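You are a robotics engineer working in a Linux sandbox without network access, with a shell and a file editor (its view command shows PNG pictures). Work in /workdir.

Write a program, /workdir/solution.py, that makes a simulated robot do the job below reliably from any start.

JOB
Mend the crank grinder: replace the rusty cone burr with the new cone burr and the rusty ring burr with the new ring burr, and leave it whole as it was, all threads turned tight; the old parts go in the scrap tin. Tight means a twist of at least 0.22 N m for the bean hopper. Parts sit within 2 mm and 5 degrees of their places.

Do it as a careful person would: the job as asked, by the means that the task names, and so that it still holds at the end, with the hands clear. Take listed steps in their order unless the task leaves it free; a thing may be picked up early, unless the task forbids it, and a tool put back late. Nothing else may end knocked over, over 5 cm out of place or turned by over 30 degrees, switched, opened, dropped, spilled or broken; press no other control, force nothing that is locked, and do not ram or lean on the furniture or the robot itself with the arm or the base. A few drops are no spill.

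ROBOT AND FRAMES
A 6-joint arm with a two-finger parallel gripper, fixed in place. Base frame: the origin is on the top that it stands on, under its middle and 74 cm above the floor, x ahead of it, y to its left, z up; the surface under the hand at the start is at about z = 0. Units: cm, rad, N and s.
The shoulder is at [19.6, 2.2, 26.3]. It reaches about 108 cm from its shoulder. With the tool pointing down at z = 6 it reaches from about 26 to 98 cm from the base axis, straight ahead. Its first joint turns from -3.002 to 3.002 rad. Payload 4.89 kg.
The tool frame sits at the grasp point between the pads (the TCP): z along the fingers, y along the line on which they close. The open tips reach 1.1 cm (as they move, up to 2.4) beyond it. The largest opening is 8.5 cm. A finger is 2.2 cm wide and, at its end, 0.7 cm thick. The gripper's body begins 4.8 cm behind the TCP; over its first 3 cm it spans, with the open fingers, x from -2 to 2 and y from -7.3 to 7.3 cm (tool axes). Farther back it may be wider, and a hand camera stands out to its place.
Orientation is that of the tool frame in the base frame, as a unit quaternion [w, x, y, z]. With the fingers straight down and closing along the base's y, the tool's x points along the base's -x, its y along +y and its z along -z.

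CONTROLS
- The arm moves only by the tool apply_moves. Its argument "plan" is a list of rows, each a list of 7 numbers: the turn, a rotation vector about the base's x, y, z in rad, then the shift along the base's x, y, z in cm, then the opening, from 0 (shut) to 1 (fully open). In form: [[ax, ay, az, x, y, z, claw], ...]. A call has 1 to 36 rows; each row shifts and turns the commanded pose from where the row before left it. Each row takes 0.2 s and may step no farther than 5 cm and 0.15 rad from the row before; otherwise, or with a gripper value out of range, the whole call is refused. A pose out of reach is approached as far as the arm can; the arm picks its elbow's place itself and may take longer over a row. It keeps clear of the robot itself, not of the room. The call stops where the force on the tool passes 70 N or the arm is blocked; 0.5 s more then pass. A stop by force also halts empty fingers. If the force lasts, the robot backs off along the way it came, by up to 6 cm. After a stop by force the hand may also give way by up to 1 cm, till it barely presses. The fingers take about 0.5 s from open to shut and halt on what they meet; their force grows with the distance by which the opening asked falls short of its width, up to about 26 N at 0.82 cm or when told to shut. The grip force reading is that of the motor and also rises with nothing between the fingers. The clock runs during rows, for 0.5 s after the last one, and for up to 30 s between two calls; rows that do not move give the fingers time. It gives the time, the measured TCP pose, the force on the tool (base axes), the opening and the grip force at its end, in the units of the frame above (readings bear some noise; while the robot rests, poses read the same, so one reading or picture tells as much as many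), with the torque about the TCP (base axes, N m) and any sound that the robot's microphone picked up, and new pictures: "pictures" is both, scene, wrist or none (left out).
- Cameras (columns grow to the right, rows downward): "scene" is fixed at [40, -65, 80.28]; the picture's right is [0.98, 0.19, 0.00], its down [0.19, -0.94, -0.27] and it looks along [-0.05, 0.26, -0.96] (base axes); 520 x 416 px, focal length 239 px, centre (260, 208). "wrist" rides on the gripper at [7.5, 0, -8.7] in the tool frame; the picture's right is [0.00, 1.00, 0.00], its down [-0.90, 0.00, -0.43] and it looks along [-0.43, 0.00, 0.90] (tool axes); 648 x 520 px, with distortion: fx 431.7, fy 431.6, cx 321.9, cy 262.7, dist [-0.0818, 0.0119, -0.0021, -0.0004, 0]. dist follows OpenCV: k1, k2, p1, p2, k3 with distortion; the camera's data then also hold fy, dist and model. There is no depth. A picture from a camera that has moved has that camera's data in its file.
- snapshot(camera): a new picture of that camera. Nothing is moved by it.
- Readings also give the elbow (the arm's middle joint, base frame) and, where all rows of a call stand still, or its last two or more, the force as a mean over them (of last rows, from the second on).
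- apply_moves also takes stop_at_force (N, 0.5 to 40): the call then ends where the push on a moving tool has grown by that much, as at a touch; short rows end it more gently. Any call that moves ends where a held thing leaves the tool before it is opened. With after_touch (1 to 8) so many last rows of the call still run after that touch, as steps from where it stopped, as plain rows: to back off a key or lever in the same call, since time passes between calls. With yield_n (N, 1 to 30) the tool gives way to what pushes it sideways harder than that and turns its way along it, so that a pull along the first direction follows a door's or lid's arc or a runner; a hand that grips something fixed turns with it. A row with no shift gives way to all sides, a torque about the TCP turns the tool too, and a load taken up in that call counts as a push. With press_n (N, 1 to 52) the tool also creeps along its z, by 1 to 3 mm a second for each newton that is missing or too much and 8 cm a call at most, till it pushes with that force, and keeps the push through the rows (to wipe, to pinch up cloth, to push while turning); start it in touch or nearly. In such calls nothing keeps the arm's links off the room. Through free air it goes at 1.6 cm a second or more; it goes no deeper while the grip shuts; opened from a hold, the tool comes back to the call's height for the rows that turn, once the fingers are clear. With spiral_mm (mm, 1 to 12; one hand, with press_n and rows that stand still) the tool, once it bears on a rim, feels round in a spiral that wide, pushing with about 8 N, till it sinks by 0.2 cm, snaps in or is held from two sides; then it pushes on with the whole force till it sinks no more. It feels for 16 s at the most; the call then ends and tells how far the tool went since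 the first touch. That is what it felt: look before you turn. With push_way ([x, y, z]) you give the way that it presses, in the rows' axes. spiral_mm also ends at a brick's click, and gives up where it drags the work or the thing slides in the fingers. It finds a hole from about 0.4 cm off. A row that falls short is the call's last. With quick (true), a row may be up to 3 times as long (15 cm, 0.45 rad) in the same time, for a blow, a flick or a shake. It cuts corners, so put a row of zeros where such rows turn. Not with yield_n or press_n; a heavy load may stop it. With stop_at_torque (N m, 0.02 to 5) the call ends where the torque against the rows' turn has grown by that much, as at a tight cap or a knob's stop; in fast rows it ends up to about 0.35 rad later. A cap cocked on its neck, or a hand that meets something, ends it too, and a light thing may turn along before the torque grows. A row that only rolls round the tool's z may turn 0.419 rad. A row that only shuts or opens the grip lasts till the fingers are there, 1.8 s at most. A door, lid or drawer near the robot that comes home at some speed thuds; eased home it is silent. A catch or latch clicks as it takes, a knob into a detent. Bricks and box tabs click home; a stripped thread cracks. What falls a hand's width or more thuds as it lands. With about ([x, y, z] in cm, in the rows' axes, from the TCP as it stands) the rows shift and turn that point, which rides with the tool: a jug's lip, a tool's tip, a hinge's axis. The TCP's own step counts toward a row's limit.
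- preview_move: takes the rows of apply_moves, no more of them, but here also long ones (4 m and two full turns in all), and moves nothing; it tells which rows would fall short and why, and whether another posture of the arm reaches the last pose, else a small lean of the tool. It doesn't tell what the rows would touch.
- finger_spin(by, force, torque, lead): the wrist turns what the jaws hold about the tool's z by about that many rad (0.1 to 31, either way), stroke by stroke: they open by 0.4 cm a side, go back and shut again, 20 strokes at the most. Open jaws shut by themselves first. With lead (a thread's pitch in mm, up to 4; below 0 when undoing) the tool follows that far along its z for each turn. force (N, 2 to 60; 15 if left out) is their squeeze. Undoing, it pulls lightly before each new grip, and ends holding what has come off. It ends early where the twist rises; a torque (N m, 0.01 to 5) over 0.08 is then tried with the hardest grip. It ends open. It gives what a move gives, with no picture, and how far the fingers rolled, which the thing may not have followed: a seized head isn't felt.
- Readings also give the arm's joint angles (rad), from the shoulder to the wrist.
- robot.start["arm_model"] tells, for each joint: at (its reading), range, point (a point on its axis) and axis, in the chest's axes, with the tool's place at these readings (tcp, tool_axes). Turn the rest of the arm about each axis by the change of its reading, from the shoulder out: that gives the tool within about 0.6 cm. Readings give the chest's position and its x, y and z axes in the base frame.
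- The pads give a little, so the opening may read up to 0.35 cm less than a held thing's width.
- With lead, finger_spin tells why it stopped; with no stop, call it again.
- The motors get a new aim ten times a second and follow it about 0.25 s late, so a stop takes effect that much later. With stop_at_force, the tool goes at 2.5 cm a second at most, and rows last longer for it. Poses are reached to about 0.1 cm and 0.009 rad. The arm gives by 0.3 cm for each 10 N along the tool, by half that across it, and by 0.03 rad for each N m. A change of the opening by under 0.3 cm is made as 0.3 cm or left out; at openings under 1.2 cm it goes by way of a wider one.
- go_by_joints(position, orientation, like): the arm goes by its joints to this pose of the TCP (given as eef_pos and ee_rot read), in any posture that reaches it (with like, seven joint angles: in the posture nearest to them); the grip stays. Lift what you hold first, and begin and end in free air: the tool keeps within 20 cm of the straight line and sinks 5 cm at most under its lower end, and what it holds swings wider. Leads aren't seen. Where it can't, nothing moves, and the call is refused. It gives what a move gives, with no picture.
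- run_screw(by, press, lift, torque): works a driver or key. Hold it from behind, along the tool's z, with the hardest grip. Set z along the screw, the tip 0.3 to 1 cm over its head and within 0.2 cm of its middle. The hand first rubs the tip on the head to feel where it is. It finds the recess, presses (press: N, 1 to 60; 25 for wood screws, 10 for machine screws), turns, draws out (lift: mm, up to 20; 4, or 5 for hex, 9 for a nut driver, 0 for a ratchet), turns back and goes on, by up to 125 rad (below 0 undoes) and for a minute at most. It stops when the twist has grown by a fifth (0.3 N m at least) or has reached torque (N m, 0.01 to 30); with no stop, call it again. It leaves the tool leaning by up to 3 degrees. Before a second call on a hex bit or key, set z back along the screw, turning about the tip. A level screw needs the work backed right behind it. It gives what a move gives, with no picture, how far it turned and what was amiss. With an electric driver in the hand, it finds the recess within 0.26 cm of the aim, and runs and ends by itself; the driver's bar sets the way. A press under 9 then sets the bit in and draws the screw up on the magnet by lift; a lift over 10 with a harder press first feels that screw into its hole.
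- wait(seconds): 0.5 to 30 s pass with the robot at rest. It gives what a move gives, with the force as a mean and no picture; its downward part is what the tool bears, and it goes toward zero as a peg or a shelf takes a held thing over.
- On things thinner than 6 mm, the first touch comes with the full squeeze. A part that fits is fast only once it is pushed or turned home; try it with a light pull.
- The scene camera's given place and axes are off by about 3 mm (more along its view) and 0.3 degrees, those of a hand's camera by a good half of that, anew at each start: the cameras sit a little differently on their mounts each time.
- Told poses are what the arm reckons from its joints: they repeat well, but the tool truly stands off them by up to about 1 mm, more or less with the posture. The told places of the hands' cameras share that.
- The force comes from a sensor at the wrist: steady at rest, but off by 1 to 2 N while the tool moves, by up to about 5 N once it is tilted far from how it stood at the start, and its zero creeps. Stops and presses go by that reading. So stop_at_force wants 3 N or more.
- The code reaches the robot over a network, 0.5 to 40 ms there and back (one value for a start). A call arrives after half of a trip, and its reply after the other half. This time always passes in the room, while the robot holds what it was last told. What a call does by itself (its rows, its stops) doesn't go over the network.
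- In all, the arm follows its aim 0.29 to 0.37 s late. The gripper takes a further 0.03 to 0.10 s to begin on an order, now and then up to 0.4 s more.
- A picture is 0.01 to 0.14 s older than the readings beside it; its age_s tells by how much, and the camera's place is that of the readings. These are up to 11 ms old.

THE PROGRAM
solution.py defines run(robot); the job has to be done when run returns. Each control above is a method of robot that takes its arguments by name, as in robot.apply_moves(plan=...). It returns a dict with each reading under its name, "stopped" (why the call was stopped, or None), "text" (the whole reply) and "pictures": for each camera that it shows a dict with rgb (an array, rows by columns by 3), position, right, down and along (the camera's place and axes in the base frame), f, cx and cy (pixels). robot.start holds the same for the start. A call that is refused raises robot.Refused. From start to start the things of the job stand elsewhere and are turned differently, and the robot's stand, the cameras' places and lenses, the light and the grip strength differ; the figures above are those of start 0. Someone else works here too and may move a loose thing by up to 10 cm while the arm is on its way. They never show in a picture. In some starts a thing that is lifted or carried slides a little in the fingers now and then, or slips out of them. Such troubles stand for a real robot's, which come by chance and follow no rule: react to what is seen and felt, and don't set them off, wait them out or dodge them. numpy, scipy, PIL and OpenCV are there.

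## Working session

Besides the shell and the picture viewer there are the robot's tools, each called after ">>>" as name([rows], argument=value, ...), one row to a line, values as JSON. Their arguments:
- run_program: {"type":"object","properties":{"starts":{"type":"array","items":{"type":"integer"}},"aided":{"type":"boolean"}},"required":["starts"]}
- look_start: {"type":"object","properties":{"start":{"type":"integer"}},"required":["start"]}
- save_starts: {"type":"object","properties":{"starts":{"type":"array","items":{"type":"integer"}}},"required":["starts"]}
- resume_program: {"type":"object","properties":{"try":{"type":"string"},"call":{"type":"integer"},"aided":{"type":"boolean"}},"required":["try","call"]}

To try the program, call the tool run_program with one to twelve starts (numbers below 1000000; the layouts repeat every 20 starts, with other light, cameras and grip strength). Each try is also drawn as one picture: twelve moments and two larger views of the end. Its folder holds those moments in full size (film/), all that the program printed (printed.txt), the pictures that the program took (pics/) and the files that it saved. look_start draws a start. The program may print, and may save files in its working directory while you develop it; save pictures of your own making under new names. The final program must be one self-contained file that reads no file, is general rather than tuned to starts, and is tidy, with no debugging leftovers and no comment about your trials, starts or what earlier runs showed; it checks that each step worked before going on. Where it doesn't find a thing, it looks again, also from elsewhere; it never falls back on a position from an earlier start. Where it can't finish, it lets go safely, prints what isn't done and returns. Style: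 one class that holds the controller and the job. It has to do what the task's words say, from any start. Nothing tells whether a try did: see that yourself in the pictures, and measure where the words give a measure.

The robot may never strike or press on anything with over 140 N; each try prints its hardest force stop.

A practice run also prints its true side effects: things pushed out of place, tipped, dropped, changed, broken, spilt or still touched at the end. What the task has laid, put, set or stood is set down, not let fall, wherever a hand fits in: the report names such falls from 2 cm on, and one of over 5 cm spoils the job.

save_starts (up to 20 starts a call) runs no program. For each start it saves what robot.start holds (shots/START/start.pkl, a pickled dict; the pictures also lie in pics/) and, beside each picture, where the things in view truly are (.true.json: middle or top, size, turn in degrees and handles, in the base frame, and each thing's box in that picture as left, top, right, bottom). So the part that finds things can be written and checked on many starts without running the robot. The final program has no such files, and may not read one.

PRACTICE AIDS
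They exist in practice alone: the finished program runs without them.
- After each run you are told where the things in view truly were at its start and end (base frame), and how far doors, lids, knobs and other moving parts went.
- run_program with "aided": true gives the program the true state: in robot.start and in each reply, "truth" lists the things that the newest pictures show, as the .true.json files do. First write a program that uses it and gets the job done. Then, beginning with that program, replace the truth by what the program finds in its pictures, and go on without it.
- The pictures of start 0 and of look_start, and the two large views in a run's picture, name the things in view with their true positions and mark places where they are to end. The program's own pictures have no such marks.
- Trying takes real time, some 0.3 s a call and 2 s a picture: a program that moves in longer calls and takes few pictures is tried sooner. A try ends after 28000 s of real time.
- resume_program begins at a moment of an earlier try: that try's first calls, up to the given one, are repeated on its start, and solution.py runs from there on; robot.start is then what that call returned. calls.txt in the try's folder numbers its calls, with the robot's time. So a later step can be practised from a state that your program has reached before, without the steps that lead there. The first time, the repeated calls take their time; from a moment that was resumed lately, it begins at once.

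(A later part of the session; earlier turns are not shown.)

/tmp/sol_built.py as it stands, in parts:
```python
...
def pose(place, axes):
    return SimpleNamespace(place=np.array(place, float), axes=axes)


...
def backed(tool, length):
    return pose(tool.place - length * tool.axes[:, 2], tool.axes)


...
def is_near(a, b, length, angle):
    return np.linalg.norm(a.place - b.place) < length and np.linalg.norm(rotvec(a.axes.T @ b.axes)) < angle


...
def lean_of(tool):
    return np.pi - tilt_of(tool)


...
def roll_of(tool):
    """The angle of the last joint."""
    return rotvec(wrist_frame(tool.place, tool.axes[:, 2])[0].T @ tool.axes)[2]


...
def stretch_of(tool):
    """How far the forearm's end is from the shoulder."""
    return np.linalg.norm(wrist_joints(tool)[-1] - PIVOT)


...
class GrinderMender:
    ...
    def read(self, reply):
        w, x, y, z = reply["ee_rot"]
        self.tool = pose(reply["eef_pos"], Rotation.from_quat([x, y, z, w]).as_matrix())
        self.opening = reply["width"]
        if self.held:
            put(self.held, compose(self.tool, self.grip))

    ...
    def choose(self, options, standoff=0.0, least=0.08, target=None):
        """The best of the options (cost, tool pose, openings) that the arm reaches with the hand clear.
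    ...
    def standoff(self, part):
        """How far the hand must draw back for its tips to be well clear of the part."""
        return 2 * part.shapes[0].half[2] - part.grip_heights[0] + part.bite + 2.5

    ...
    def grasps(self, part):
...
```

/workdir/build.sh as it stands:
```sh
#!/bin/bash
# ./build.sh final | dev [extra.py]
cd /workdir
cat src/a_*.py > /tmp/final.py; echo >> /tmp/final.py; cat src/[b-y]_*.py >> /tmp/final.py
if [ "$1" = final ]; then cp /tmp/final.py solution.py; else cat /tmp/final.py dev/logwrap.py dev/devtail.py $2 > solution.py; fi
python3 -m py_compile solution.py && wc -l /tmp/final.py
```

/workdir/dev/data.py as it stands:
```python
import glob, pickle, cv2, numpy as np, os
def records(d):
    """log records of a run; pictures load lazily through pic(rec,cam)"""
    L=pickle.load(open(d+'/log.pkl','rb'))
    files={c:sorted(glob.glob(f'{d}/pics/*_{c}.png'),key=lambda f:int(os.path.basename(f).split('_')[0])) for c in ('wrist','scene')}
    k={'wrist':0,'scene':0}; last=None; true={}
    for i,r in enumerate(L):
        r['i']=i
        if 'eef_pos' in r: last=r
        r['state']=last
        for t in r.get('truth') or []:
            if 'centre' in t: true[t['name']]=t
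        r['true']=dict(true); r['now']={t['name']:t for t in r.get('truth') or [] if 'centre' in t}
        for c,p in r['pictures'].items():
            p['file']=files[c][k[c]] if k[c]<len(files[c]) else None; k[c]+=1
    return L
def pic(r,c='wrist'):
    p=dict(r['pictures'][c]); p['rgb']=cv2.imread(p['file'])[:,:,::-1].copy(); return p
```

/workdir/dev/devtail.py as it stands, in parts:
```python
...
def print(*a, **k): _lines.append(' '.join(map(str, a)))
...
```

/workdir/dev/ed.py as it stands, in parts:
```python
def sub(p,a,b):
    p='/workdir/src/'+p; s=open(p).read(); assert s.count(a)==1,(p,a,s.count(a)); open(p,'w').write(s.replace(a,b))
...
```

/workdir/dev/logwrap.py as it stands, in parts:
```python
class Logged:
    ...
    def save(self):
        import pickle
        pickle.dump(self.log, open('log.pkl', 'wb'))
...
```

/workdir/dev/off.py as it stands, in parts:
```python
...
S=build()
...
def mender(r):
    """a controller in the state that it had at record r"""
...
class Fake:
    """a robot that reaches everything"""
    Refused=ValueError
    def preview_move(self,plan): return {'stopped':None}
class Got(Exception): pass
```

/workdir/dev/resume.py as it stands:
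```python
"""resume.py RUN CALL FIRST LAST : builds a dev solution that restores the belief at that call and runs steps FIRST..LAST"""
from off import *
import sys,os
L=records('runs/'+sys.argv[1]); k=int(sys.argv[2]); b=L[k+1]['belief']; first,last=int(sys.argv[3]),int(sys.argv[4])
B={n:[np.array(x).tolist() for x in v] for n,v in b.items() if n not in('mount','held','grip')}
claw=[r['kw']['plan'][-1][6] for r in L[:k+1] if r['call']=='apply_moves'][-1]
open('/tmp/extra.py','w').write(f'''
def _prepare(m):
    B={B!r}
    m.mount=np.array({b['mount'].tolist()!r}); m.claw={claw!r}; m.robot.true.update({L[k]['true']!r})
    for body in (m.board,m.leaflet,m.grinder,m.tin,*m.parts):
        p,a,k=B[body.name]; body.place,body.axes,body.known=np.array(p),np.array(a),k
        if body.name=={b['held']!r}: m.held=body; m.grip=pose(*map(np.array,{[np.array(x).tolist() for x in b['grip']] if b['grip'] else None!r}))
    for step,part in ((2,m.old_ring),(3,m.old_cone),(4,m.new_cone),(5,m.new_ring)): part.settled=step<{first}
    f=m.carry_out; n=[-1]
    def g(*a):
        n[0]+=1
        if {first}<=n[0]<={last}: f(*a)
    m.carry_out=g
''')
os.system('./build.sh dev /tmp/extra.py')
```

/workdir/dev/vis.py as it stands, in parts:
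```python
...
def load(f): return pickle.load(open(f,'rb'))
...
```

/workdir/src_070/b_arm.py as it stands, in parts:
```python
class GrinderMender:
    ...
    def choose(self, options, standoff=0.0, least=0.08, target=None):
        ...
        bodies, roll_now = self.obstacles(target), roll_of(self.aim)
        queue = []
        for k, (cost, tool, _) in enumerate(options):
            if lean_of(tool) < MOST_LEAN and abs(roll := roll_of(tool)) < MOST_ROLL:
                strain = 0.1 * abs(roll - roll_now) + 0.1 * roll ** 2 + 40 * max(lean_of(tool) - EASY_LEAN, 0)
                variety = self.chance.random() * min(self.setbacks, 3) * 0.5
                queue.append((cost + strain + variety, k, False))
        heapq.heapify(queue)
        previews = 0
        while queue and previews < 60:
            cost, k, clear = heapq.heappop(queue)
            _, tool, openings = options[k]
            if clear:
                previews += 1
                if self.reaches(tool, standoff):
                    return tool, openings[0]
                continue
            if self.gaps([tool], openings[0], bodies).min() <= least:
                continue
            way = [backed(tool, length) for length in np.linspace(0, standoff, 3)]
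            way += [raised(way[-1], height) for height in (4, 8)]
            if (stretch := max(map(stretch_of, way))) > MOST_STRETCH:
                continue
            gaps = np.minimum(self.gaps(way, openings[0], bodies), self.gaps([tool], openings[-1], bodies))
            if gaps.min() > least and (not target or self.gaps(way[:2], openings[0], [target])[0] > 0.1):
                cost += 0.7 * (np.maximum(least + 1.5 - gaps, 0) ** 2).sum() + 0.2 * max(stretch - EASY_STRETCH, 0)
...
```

View /workdir/runs/071_start143/film.png

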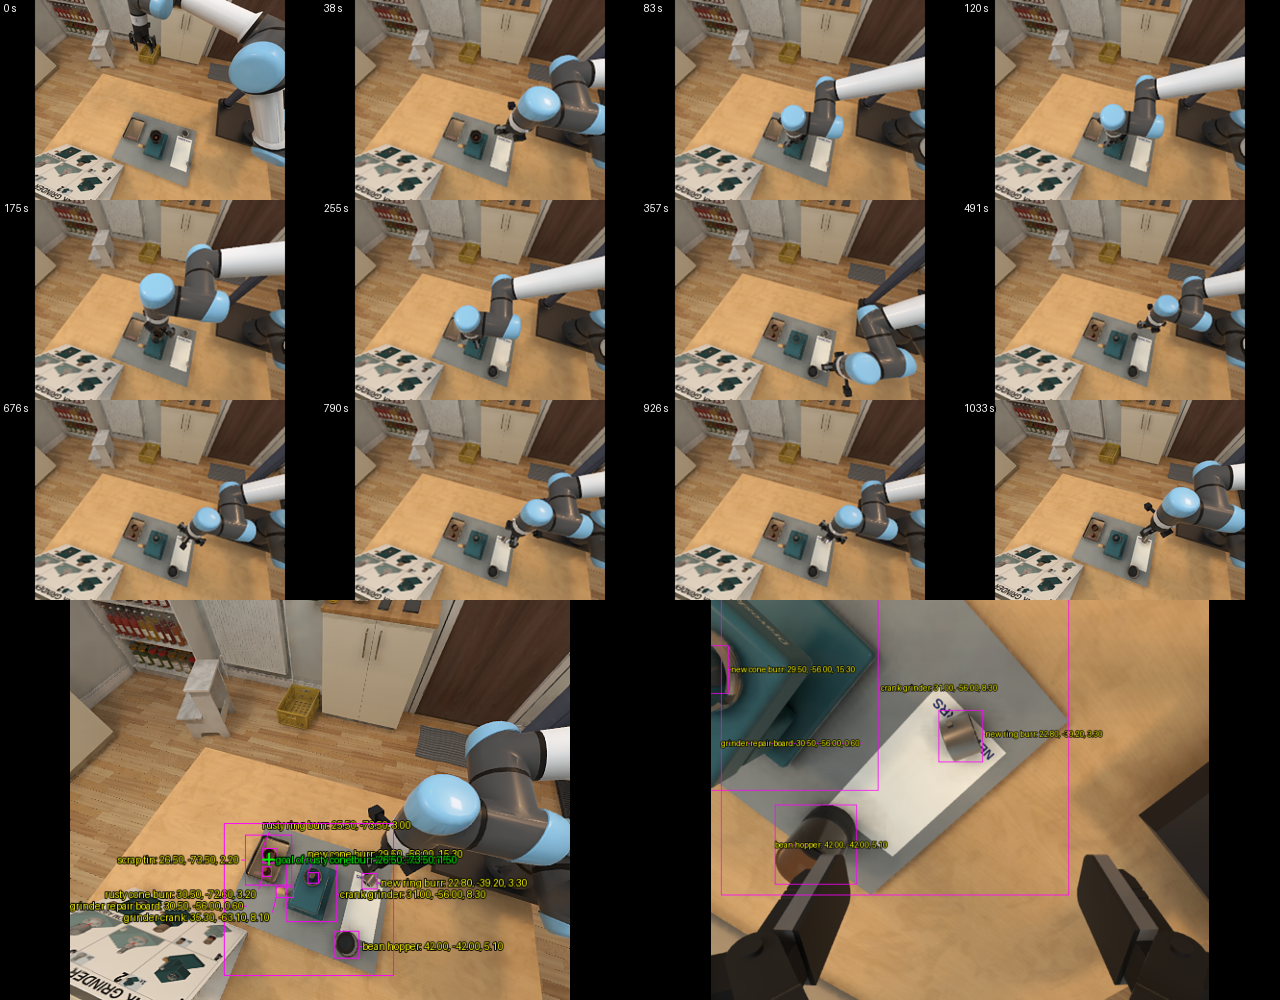

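```bash
cd /workdir && ./py - <<'E'
from off import *
L=records('runs/071_start143')
for k in list(range(17,24))+[40,60,77]:
    r=L[k]
    if r['call']=='preview_move':
        rows=np.array(r['kw']['plan']); 
        print(k,len(rows),r['text'][:420].replace('\n',' | '))
m=mender(L[18]); m.robot=Fake()
m.read(L[17]['state']); m.aim=m.tool
got=[]
def reaches(tool,standoff):
    got.append(tool); return False
m.reaches=reaches
opts=m.grasps(m.new_ring)
try: m.choose(opts,m.standoff(m.new_ring),0.08,m.new_ring)
except S.Setback: pass
for t in got[::3]:
    w=S.backed(t,S.WRIST_LENGTH).place; 
    print('lean %.0f roll %.1f wrist r %.1f z %.1f stretch %.1f skew %.0f'%(np.degrees(S.lean_of(t)),S.roll_of(t),np.hypot(*w[:2]),w[2],S.stretch_of(t),np.degrees(np.arccos(-t.axes[:,2]@m.new_ring.axes[:,2]))))
E
```

```text
18 10 would fall short: row 5, 6, 7, 8, 9, 10 (row 5: the arm would meet the robot's body; short by 0.1 cm and 0.122 rad; no clear posture reaches the last pose from here; it does with the tool turned by [0.209, 0.489, 0.0] rad about the base axes)
19 6 would fall short: row 3, 4, 5, 6 (row 3: the arm would meet the robot's body; short by 0.6 cm and 0.122 rad; no clear posture reaches the last pose from here; it does with the tool turned by [0.209, 0.489, 0.0] rad about the base axes)
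20 6 would fall short: row 3, 4, 5, 6 (row 3: the arm would meet the robot's body; short by 0.6 cm and 0.122 rad; no clear posture reaches the last pose from here; it does with the tool turned by [0.209, 0.489, 0.0] rad about the base axes)
21 10 would fall short: row 5, 6, 7, 8, 9, 10 (row 5: the arm would meet the robot's body; short by 0.1 cm and 0.122 rad; no clear posture reaches the last pose from here; it does with the tool turned by [-0.07, 0.436, -0.297] rad about the base axes)
22 6 would fall short: row 3, 4, 5, 6 (row 3: the arm would meet the robot's body; short by 0.6 cm and 0.122 rad; no clear posture reaches the last pose from here; it does with the tool turned by [-0.07, 0.436, -0.297] rad about the base axes)
23 10 would fall short: row 5, 6, 7, 8, 9, 10 (row 5: the arm would meet the robot's body; short by 0.1 cm and 0.122 rad; no clear posture reaches the last pose from here; it does with the tool turned by [-0.07, 0.436, -0.297] rad about the base axes)
40 5 would fall short: row 3, 4, 5 (row 3: the arm would meet the robot's body; short by 1.3 cm and 0.297 rad; no clear posture reaches the last pose from here; it does with the tool turned by [-0.052, 0.227, -0.122] rad about the base axes)
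60 5 would fall short: row 3, 4, 5 (row 3: the arm would meet the robot's body; short by 1.6 cm and 0.401 rad; no clear posture reaches the last pose from here; it does with the tool turned by [0.105, 0.227, 0.07] rad about the base axes)
77 10 would fall short: row 8, 9, 10 (row 8: the arm would meet the robot's body; short by 0.1 cm and 0.122 rad; no clear posture reaches the last pose from here; it does with the tool turned by [0.105, 0.227, -0.07] rad about the base axes)
lean 52 roll 1.4 wrist r 31.4 z 18.9 stretch 19.3 skew 40
lean 52 roll 1.4 wrist r 31.4 z 19.2 stretch 19.2 skew 40
lean 52 roll 1.4 wrist r 31.4 z 18.9 stretch 19.3 skew 40
lean 52 roll 1.4 wrist r 31.4 z 19.2 stretch 19.2 skew 40
lean 52 roll 1.4 wrist r 31.4 z 19.8 stretch 19.1 skew 40
lean 42 roll -1.6 wrist r 32.9 z 22.4 stretch 19.8 skew 50
lean 42 roll 1.5 wrist r 32.9 z 22.4 stretch 19.8 skew 50
lean 42 roll -1.6 wrist r 32.9 z 22.7 stretch 19.7 skew 50
lean 52 roll 1.4 wrist r 31.4 z 18.9 stretch 19.3 skew 40
lean 42 roll 1.5 wrist r 32.9 z 22.7 stretch 19.7 skew 50
lean 42 roll 1.5 wrist r 32.9 z 22.1 stretch 19.9 skew 50
lean 44 roll -1.6 wrist r 37.3 z 21.7 stretch 25.0 skew 50
lean 52 roll -1.8 wrist r 31.4 z 19.5 stretch 19.1 skew 40
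lean 44 roll -1.6 wrist r 28.9 z 21.7 stretch 16.2 skew 50
lean 44 roll -1.6 wrist r 37.3 z 22.0 stretch 25.0 skew 50
lean 54 roll 1.3 wrist r 27.7 z 18.9 stretch 16.0 skew 40
lean 54 roll -1.8 wrist r 27.7 z 18.6 stretch 16.2 skew 40
lean 54 roll -1.8 wrist r 35.2 z 19.2 stretch 23.8 skew 40
lean 44 roll 1.5 wrist r 37.3 z 21.7 stretch 25.0 skew 50
lean 54 roll 1.4 wrist r 35.2 z 19.2 stretch 23.8 skew 40
```

```bash
cd /workdir && timeout 550 ./py - <<'E'
from off import *
import glob,pickle
rec=[]
for f in sorted(glob.glob('runs/0[5-7]*_start*/log.pkl')):
    try: L=pickle.load(open(f,'rb'))
    except Exception as e: continue
    tool=None
    for r in L:
        if 'eef_pos' in r and r['call']!='preview_move':
            w,x,y,z=r['ee_rot']; tool=S.pose(r['eef_pos'],Rotation.from_quat([x,y,z,w]).as_matrix())
        if r['call']=='preview_move' and tool is not None:
            rows=np.array(r['kw']['plan'])[:,:6]
            R=Rotation.from_rotvec(rows[:,:3]); A=tool.axes
            for M in R.as_matrix(): A=M@A
            g=S.pose(tool.place+rows[:,3:].sum(0),A)
            t=r['text']; bad='row' in str(r.get('would fall short'))
            w=S.backed(g,S.WRIST_LENGTH).place
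            rec.append((S.stretch_of(g),np.hypot(*w[:2]),w[2],np.degrees(S.lean_of(g)),bad,"robot's body" in t,'no clear posture' in t, int(f[5:8])))
R=np.array(rec,float); np.save('/tmp/prev.npy',R); print(len(R))
for lo in range(10,86,4):
    k=(R[:,0]>=lo)&(R[:,0]<lo+4)
    if k.any(): print(lo,k.sum(),'bad %.2f body %.2f noposture %.2f'%tuple(R[k,4:7].mean(0)))
print()
for lo in range(16,60,3):
    k=(R[:,1]>=lo)&(R[:,1]<lo+3)
    if k.any(): print('wr',lo,k.sum(),'bad %.2f body %.2f noposture %.2f'%tuple(R[k,4:7].mean(0)))
E
```

```text
12795
10 3 bad 1.00 body 1.00 noposture 1.00
14 350 bad 1.00 body 1.00 noposture 1.00
18 783 bad 0.98 body 0.98 noposture 0.98
22 386 bad 0.92 body 0.92 noposture 0.87
26 88 bad 0.26 body 0.26 noposture 0.12
30 557 bad 0.57 body 0.57 noposture 0.55
34 1117 bad 0.82 body 0.82 noposture 0.79
38 1237 bad 0.83 body 0.83 noposture 0.79
42 802 bad 0.75 body 0.75 noposture 0.65
46 637 bad 0.50 body 0.50 noposture 0.43
50 783 bad 0.54 body 0.54 noposture 0.52
54 1111 bad 0.53 body 0.50 noposture 0.38
58 701 bad 0.65 body 0.63 noposture 0.44
62 992 bad 0.43 body 0.43 noposture 0.32
66 1334 bad 0.60 body 0.60 noposture 0.58
70 569 bad 0.65 body 0.65 noposture 0.52
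74 165 bad 0.44 body 0.44 noposture 0.20
78 39 bad 0.00 body 0.00 noposture 0.00
82 1 bad 1.00 body 0.00 noposture 1.00

wr 19 4 bad 1.00 body 1.00 noposture 1.00
wr 22 26 bad 1.00 body 1.00 noposture 0.73
wr 25 331 bad 1.00 body 1.00 noposture 0.97
wr 28 350 bad 0.99 body 0.99 noposture 0.97
wr 31 1496 bad 0.99 body 0.99 noposture 0.97
wr 34 1130 bad 0.97 body 0.97 noposture 0.91
wr 37 790 bad 0.88 body 0.88 noposture 0.82
wr 40 735 bad 0.73 body 0.73 noposture 0.69
wr 43 446 bad 0.44 body 0.44 noposture 0.29
wr 46 208 bad 0.38 body 0.38 noposture 0.32
wr 49 283 bad 0.53 body 0.53 noposture 0.53
wr 52 479 bad 0.65 body 0.65 noposture 0.63
wr 55 421 bad 0.60 body 0.60 noposture 0.52
wr 58 665 bad 0.57 body 0.56 noposture 0.38
```

```bash
cd /workdir && ./py - <<'E'
from ed import *
sub('b_arm.py','''        previews = 0
        while queue and previews < 60:
            cost, k, clear = heapq.heappop(queue)
            _, tool, openings = options[k]
            if clear:
                previews += 1
                if self.reaches(tool, standoff):
                    return tool, openings[0]
                continue
''','''        refused = []
        while queue and len(refused) < 60:
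            cost, k, clear = heapq.heappop(queue)
            _, tool, openings = options[k]
            if clear:
                if not any(is_near(tool, other, 1.0, 0.1) for other in refused):
                    if self.reaches(tool, standoff):
                        return tool, openings[0]
                    refused.append(tool)
                continue
''')
E
./py - <<'E'
from off import *
import time
L=records('runs/071_start143')
m=mender(L[18]); m.robot=Fake()
m.read(L[17]['state']); m.aim=m.tool
got=[]
def reaches(tool,standoff):
    got.append(tool); return False
m.reaches=reaches
opts=m.grasps(m.new_ring); t0=time.time()
try: m.choose(opts,m.standoff(m.new_ring),0.08,m.new_ring)
except S.Setback: pass
print(time.time()-t0)
for i,t in enumerate(got):
    w=S.backed(t,S.WRIST_LENGTH).place; 
    print(i,'lean %.0f roll %.1f wrist r %.1f z %.1f stretch %.1f skew %.0f'%(np.degrees(S.lean_of(t)),S.roll_of(t),np.hypot(*w[:2]),w[2],S.stretch_of(t),np.degrees(np.arccos(-t.axes[:,2]@m.new_ring.axes[:,2]))))
E
```

```text
7.679912328720093
0 lean 52 roll 1.4 wrist r 31.4 z 18.9 stretch 19.3 skew 40
1 lean 52 roll -1.8 wrist r 31.4 z 18.9 stretch 19.3 skew 40
2 lean 42 roll -1.6 wrist r 32.9 z 22.1 stretch 19.9 skew 50
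3 lean 42 roll 1.5 wrist r 32.9 z 22.1 stretch 19.9 skew 50
4 lean 52 roll -1.8 wrist r 31.4 z 20.1 stretch 19.0 skew 40
5 lean 52 roll 1.4 wrist r 31.4 z 20.1 stretch 19.0 skew 40
6 lean 44 roll -1.6 wrist r 37.3 z 21.7 stretch 25.0 skew 50
7 lean 32 roll -1.5 wrist r 35.0 z 24.8 stretch 21.3 skew 60
8 lean 54 roll -1.8 wrist r 35.2 z 18.9 stretch 23.8 skew 40
9 lean 54 roll -1.8 wrist r 27.7 z 18.9 stretch 16.0 skew 40
10 lean 44 roll -1.6 wrist r 28.9 z 21.7 stretch 16.2 skew 50
11 lean 54 roll 1.4 wrist r 35.2 z 18.6 stretch 23.8 skew 40
12 lean 54 roll 1.3 wrist r 27.7 z 18.6 stretch 16.2 skew 40
13 lean 44 roll 1.5 wrist r 37.3 z 21.7 stretch 25.0 skew 50
14 lean 44 roll 1.5 wrist r 28.9 z 21.7 stretch 16.2 skew 50
15 lean 32 roll 1.7 wrist r 35.0 z 24.8 stretch 21.3 skew 60
16 lean 42 roll -1.6 wrist r 32.9 z 23.3 stretch 19.6 skew 50
17 lean 42 roll 1.5 wrist r 32.9 z 23.3 stretch 19.6 skew 50
18 lean 35 roll -1.5 wrist r 39.7 z 24.3 stretch 26.9 skew 60
19 lean 22 roll -1.3 wrist r 37.6 z 26.8 stretch 23.4 skew 70
20 lean 35 roll -1.4 wrist r 30.7 z 24.3 stretch 17.1 skew 60
21 lean 35 roll 1.6 wrist r 39.7 z 24.3 stretch 26.9 skew 60
22 lean 35 roll 1.7 wrist r 30.7 z 24.3 stretch 17.1 skew 60
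23 lean 22 roll 1.8 wrist r 37.6 z 26.8 stretch 23.4 skew 70
24 lean 32 roll -1.5 wrist r 35.0 z 26.0 stretch 21.2 skew 60
25 lean 32 roll 1.7 wrist r 35.0 z 26.0 stretch 21.2 skew 60
26 lean 50 roll -1.6 wrist r 41.5 z 20.4 stretch 30.8 skew 50
27 lean 50 roll -1.6 wrist r 25.4 z 20.4 stretch 15.3 skew 50
28 lean 26 roll -1.4 wrist r 42.4 z 26.3 stretch 29.3 skew 70
29 lean 26 roll -1.3 wrist r 33.3 z 26.3 stretch 18.9 skew 70
30 lean 12 roll -1.2 wrist r 40.6 z 28.1 stretch 26.1 skew 80
31 lean 50 roll 1.5 wrist r 41.5 z 20.4 stretch 30.8 skew 50
32 lean 50 roll 1.6 wrist r 25.4 z 20.4 stretch 15.3 skew 50
33 lean 26 roll 1.8 wrist r 42.4 z 26.3 stretch 29.3 skew 70
34 lean 26 roll 1.8 wrist r 33.3 z 26.3 stretch 18.9 skew 70
35 lean 43 roll -1.5 wrist r 44.3 z 22.7 stretch 33.1 skew 60
36 lean 12 roll 1.9 wrist r 40.6 z 28.1 stretch 26.1 skew 80
37 lean 62 roll 1.1 wrist r 30.3 z 15.1 stretch 19.7 skew 30
38 lean 43 roll 1.6 wrist r 44.3 z 22.7 stretch 33.1 skew 60
39 lean 19 roll -1.3 wrist r 45.3 z 27.3 stretch 32.0 skew 80
40 lean 43 roll -1.4 wrist r 27.3 z 22.7 stretch 15.7 skew 60
41 lean 19 roll -1.2 wrist r 36.5 z 27.3 stretch 21.6 skew 80
42 lean 44 roll -1.6 wrist r 29.4 z 22.4 stretch 16.5 skew 50
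43 lean 44 roll -1.6 wrist r 37.7 z 22.4 stretch 25.3 skew 50
44 lean 2 roll -1.1 wrist r 44.0 z 28.7 stretch 29.3 skew 90
45 lean 44 roll 1.6 wrist r 37.7 z 22.4 stretch 25.3 skew 50
46 lean 44 roll 1.6 wrist r 29.4 z 22.4 stretch 16.5 skew 50
47 lean 43 roll 1.7 wrist r 27.3 z 22.7 stretch 15.7 skew 60
48 lean 19 roll 1.8 wrist r 45.3 z 27.3 stretch 32.0 skew 80
49 lean 37 roll -1.4 wrist r 47.2 z 24.5 stretch 35.6 skew 70
50 lean 37 roll -1.3 wrist r 30.1 z 24.5 stretch 17.0 skew 70
51 lean 19 roll 2.0 wrist r 36.5 z 27.3 stretch 21.6 skew 80
52 lean 2 roll 2.0 wrist r 44.0 z 28.7 stretch 29.3 skew 90
53 lean 37 roll 1.7 wrist r 47.2 z 24.5 stretch 35.6 skew 70
54 lean 15 roll -1.2 wrist r 48.4 z 27.8 stretch 34.9 skew 90
55 lean 37 roll 1.9 wrist r 30.1 z 24.5 stretch 17.0 skew 70
56 lean 15 roll -1.1 wrist r 40.2 z 27.8 stretch 24.8 skew 90
57 lean 35 roll -1.4 wrist r 31.3 z 25.0 stretch 17.5 skew 60
58 lean 35 roll -1.5 wrist r 40.1 z 25.0 stretch 27.2 skew 60
59 lean 62 roll 1.1 wrist r 30.3 z 16.3 stretch 19.3 skew 30
```

```bash
cd /workdir && ./py dev/resume.py 070_start143 326 5 8
```

```text
1347 /tmp/final.py
```

>>> resume_program(try="070_start143", call=326, aided=true)

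```text
start 143: the program ran to its end; ended at 988 s after 212 calls; force stops 0; side effects: none; picture: runs/072_start143/film.png
truly, at the start (base frame, cm): new cone burr middle [35.5, -33.7, 2.8], turned 176.0 degrees; new ring burr middle [18.7, -39.7, 2.6], turned -26.0 degrees; bean hopper middle [29.5, -56.0, 17.8], turned -90.0 degrees; rusty cone burr middle [29.5, -56.0, 15.3], turned -90.0 degrees; rusty ring burr middle [29.5, -56.0, 15.1], turned -90.0 degrees; scrap tin top [26.5, -73.5, 1.5], turned -90.0 degrees
truly, at the end (base frame, cm): new cone burr middle [29.8, -55.7, 15.3], turned 141.0 degrees; new ring burr middle [29.7, -55.7, 15.1], turned -99.0 degrees; bean hopper middle [29.7, -55.7, 17.7], turned -1.0 degrees; rusty cone burr middle [30.5, -72.6, 3.2], turned -143.0 degrees; rusty ring burr middle [25.5, -73.5, 3.0], turned -105.0 degrees; scrap tin top [26.5, -73.5, 1.5], turned -90.0 degrees; grinder crank middle [34.5, -63.6, 8.1], turned to 0.0 degrees (shut 0.0, open 360.0); crank grinder middle [31.2, -55.9, 8.3], turned -98.0 degrees; scrap tin middle [26.5, -73.5, 2.2], turned -90.0 degrees; grinder repair board middle [30.5, -56.0, 0.6], turned -90.0 degrees; grinder leaflet middle [58.4, -91.7, 13.3], turned -89.0 degrees
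truly, parts that move: grinder crank turns from 0 (shut) to 360 (open) degrees: 0 at the start, 0 to 0 on the way, 0 at the end
The grinder is mended. OK 0.1/-1 0.0/-1 0.1/97 real 478 cpu 24 | setbacks 1
```

```bash
cd /workdir && cut -c1-230 runs/072_start143/trace.txt; ./py - <<'E'
from off import *
L=records('runs/072_start143')
last=None
for k,r in enumerate(L):
    g=r['true'].get('crank grinder')
    if g and (g['yaw'],g['centre'])!=last:
        last=(g['yaw'],g['centre']); print(k,r['call'],r['tag'],last)
E
```

```text
  [10 t606 c1.1] search:new ring 1 tilts reach 13: 0.32 at G[-16.6  -6.5   2.7] err [ 0.19 -0.29 -0.61] tilt 3/90 yaw 66.0
  [10 t606 c2.8] search:new ring 2 tilts reach 13: 0.62 at G[-16.9  -6.7   3.1] err [-0.04 -0.06 -0.14] tilt 90/90 yaw 66.0
  [17 t624 c0.4] inspect:new ring True 0.69 G[-16.8  -6.7   3.2] z 3.22 err [-0.01 -0.1  -0.13] tilt 92/90 yaw 66.0
  [45 t641 c3.1] pick_up:new ring w 4.28 grip [-2.33 -0.    2.12] skew 70.5 lean 21 roll -1.4
  [49 t648 c0.0] measure_grip:new ring 0.79 grip [-2.4   0.04  2.19] skew 67.8 err [-0.11 -0.07 -0.05] tilt 88/88 yaw -111.0
  [52 t653 c0.0] lower:new ring above -0.10 z 3.26 err [-0.13 -0.02 -0.04] tilt 90/90 yaw -113.0
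  [62 t666 c0.4] inspect:new ring True 0.63 G[-19.9 -11.5   3.2] z 3.22 err [-0.06 -0.09 -0.07] tilt 90/90 yaw -112.0
Trying again to fit the new ring burr: it slipped out of the fingers.
  [84 t703 c1.2] search:new ring 1 tilts reach 13: 0.29 at G[-20.1 -10.    2.7] err [-0.16  0.69 -0.6 ] tilt 0/90 yaw -110.0
  [84 t703 c2.3] search:new ring 2 tilts reach 13: 0.59 at G[-19.3  -9.9   3.2] err [-0.07 -0.11 -0.12] tilt 90/90 yaw -110.0
  [91 t722 c0.4] inspect:new ring True 0.72 G[-19.3  -9.9   3.3] z 3.29 err [-0.08 -0.09 -0.01] tilt 90/90 yaw -110.0
  [100 t740 c0.8] pick_up:new ring w 4.28 grip [ 1.6 -0.   3.2] skew 39.8 lean 50 roll -0.6
  [106 t746 c0.0] measure_grip:new ring 0.60 grip [ 1.52 -0.01  3.2 ] skew 40.5 err [ 0.   -0.02  0.01] tilt 1/0 yaw -165.0
  [109 t751 c0.0] lower:new ring above -0.13 z 1.08 err [-0.05 -0.02 -0.02] tilt 0/0 yaw -165.0
  [119 t763 c0.4] inspect:new ring True 0.69 G[-17.9  -7.5   2.6] z 1.07 err [-0.09 -0.07 -0.03] tilt 0/0 yaw -165.0
  [128 t777 c1.2] pick_up:new ring w 4.32 grip [-0.    0.    3.68] skew 0.2 lean 0 roll 1.1
  [132 t781 c0.0] measure_grip:new ring 0.74 grip [-0.03 -0.01  3.73] skew 0.3 err [-0.12 -0.05 -0.04] tilt 0/1 yaw -150.0
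  [135 t788 c0.0] lower:new ring above -0.77 z 14.13 err [-0.07 -0.12 -0.07] tilt 0/0 yaw -150.0
  [136 t793 c0.0] turn:new ring 3.35 True row 27: roll -0.142 z 13.83 Tz -0.01 err [-0.03 -0.16 -0.17] tilt 0/0 yaw -89.0
  [137 t794 c0.0] turn:new ring -0.03 False row - roll -0.112 z 13.96 Tz -0.03 err [-0.04 -0.16 -0.14] tilt 0/0 yaw -91.0
  [148 t807 c1.0] inspect:new ring True 0.78 G[-0.1 -0.  15. ] z 13.55 err [-0.09 -0.06 -0.05] tilt 0/0 yaw -91.0 | grinder err [-0.08 -0.1  -0.05] tilt 0/0 yaw -90.0 off [-0.04 -0.01]
  [155 t820 c0.5] inspect:bean hopper True 0.86 G[-14.   12.5   5.1] z 1.10 err [-0.04 -0.13  0.  ] tilt 0/0 yaw 48.0
  [164 t836 c1.3] pick_up:bean hopper w 5.92 grip [ 0.01 -0.    5.76] skew 0.0 lean 0 roll 0.5
  [168 t840 c0.0] measure_grip:bean hopper 0.65 grip [ 0.01 -0.03  5.74] skew 0.1 err [-0.09 -0.08  0.03] tilt 0/1 yaw 20.0
  [171 t845 c0.0] lower:bean hopper above -0.31 z 14.69 err [-0.1  -0.07 -0.01] tilt 0/0 yaw 20.0
  [173 t932 c0.1] screw_in: True [17.628, 1.518]
  [183 t943 c1.4] search:bean hopper 1 tilts reach 7: 0.88 at G[-0.3  0.3 17.7] err [-0.1  -0.11  0.04] tilt 0/0 yaw 2.0
  [183 t943 c2.7] inspect:bean hopper True 0.88 G[-0.3  0.3 17.7] z 13.75 err [-0.1  -0.11  0.05] tilt 0/0 yaw 2.0 | grinder err [-0.01 -0.12 -0.05] tilt 0/0 yaw -97.0 off [-0.02 -0.01]
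  [192 t958 c0.0] turn:bean hopper -0.17 True row 7:  roll -0.334 z 13.75 Tz 0.51 err [ 0.   -0.1   0.05] tilt 0/0 yaw 2.0
  [193 t961 c0.0] turn:bean hopper -0.09 False row - roll -0.279 z 13.75 Tz 0.97 err [-0.1  -0.1   0.05] tilt 0/0 yaw -1.0
  [203 t976 c0.4] inspect:rusty ring True 0.82 G[17.5 -4.   3. ] z 1.47 err [-0.07 -0.13 -0.03] tilt 0/0 yaw -105.0
  [210 t985 c0.5] inspect:rusty cone True 0.81 G[16.6  1.   3.2] z 1.50 err [-0.03 -0.09  0.  ] tilt 0/0 yaw -143.0
The grinder is mended.
OK 0.1/-1 0.0/-1 0.1/97 real 478 cpu 24
0 start  (-90.0, [31.0, -56.0, 8.3])
70 apply_moves pick_up:new ring burr (-90.0, [31.0, -56.0, 8.2])
73 apply_moves  (-90.0, [31.0, -56.0, 8.3])
127 apply_moves pick_up:new ring burr (-90.0, [31.0, -56.0, 8.2])
128 apply_moves pick_up:new ring burr (-90.0, [31.0, -56.0, 8.3])
138 apply_moves  (-90.0, [31.0, -56.0, 8.2])
139 apply_moves  (-90.0, [31.0, -56.0, 8.3])
173 finger_spin screw_in: (-97.0, [31.2, -55.9, 8.3])
191 apply_moves  (-98.0, [31.2, -55.9, 8.2])
192 apply_moves turn:bean hopper (-98.0, [31.2, -55.9, 8.3])
```

```bash
cd /workdir && timeout 500 ./py - <<'E'
import glob,pickle,numpy as np
out=[]
for f in sorted(glob.glob('runs/0[5-7]*_start*/log.pkl')):
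    try: L=pickle.load(open(f,'rb'))
    except Exception: continue
    last=None; d=0; spun=False; rolled=[]
    for r in L:
        for t in r.get('truth') or []:
            if t.get('name')=='crank grinder' and 'yaw' in t:
                if last is not None and spun: d+=(t['yaw']-last+180)%360-180
                last=t['yaw']
        if r['call']=='finger_spin': rolled.append(r.get('fingers rolled'))
        spun=r['call']=='finger_spin' or bool(rolled)
        if r['call']=='finger_spin' and len(rolled)==1:
            pass
    ys=[t['yaw'] for r in L for t in r.get('truth') or [] if t.get('name')=='crank grinder' and 'yaw' in t]
    if rolled and ys: out.append((f[5:18],round((ys[-1]-ys[0]+180)%360-180),rolled))
for o in out: print(o)
E
./py dev/resume.py 070_start142 182 3 8
```

```text
('054_start73/l', 0, [1.501])
('055_start74/l', 0, [1.501])
('056_start120/', -8, [17.628, 1.379])
('056_start124/', -1, [17.628, 1.501])
('056_start127/', 0, [18.064])
('056_start134/', -1, [18.169])
('057_start121/', 0, [18.099])
('058_start131/', -1, [18.221])
('063_start140/', 0, [18.047])
('063_start141/', 1, [18.274])
('063_start144/', 0, [17.628, 1.518])
('063_start146/', 1, [17.628, 1.414])
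('063_start151/', 0, [17.628, 1.414])
('063_start153/', 3, [18.361])
('063_start157/', -6, [18.518])
('063_start159/', 1, [18.204])
('065_start169/', -1, [18.221])
('067_start148/', -1, [17.628, 1.379])
('068_start148/', -3, [17.628, 3.246])
('068_start152/', -1, [17.628, 1.379])
('068_start155/', -1, [17.628, 3.159])
('070_start147/', 0, [18.064])
('070_start154/', 0, [18.012])
('072_start143/', -8, [17.628, 1.518])
1347 /tmp/final.py
```

>>> resume_program(try="070_start142", call=182, aided=true)

```text
start 142: the program ran to its end; ended at 853 s after 252 calls; force stops 0; side effects: none; picture: runs/073_start142/film.png
truly, at the start (base frame, cm): new cone burr middle [24.4, -43.3, 2.8], turned 45.0 degrees; new ring burr middle [40.7, -39.9, 2.6], turned 111.0 degrees; bean hopper middle [29.5, -56.0, 17.8], turned -90.0 degrees; rusty cone burr middle [29.5, -56.0, 15.3], turned -90.0 degrees; rusty ring burr middle [29.5, -56.0, 15.1], turned -90.0 degrees; scrap tin top [26.5, -73.5, 1.5], turned -90.0 degrees; crank grinder middle [31.0, -56.0, 8.3], turned -90.0 degrees; grinder crank middle [35.3, -63.1, 8.1], turned to 0.0 degrees (shut 0.0, open 360.0); grinder repair board middle [30.5, -56.0, 0.6], turned -90.0 degrees
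truly, at the end (base frame, cm): bean hopper middle [29.4, -56.0, 17.8], turned -81.0 degrees; rusty cone burr middle [29.3, -73.5, 2.6], turned 105.0 degrees; rusty ring burr middle [24.4, -73.8, 3.0], turned -103.0 degrees; scrap tin top [26.5, -73.8, 1.5], turned -89.0 degrees; grinder crank middle [35.2, -63.1, 8.1], turned to 0.0 degrees (shut 0.0, open 360.0); crank grinder middle [30.9, -56.0, 8.3], turned -90.0 degrees; scrap tin middle [26.5, -73.8, 2.2], turned -89.0 degrees; grinder repair board middle [30.5, -56.0, 0.6], turned -90.0 degrees; grinder leaflet middle [58.5, -89.0, 13.3], turned -90.0 degrees
truly, parts that move: grinder crank turns from 0 (shut) to 360 (open) degrees: 0 at the start, 0 to 0 on the way, 0 at the end
The grinder is mended. OK 0.0/0 0.1/-2 0.0/9 real 552 cpu 56 | setbacks 5
```

```bash
cd /workdir && ./build.sh final && awk 'length>120' solution.py | wc -l && cp -r src src_074 && cp solution.py dev/final_074.py && grep -n "truth\|open(\|pickle\|print(" solution.py; python3 -m pyflakes solution.py 2>&1 | head
```

```text
1347 /tmp/final.py
0
1304:                print(f"Trying again to {task}: {reason}.")
1323:        print("The hand could not be taken clear.")
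1340:            print("The grinder is mended.")
1342:            print(f"Stopped: {reason}. Not done: {'; '.join(step[0] for step in steps)}.")
python3.13: No module named pyflakes
```

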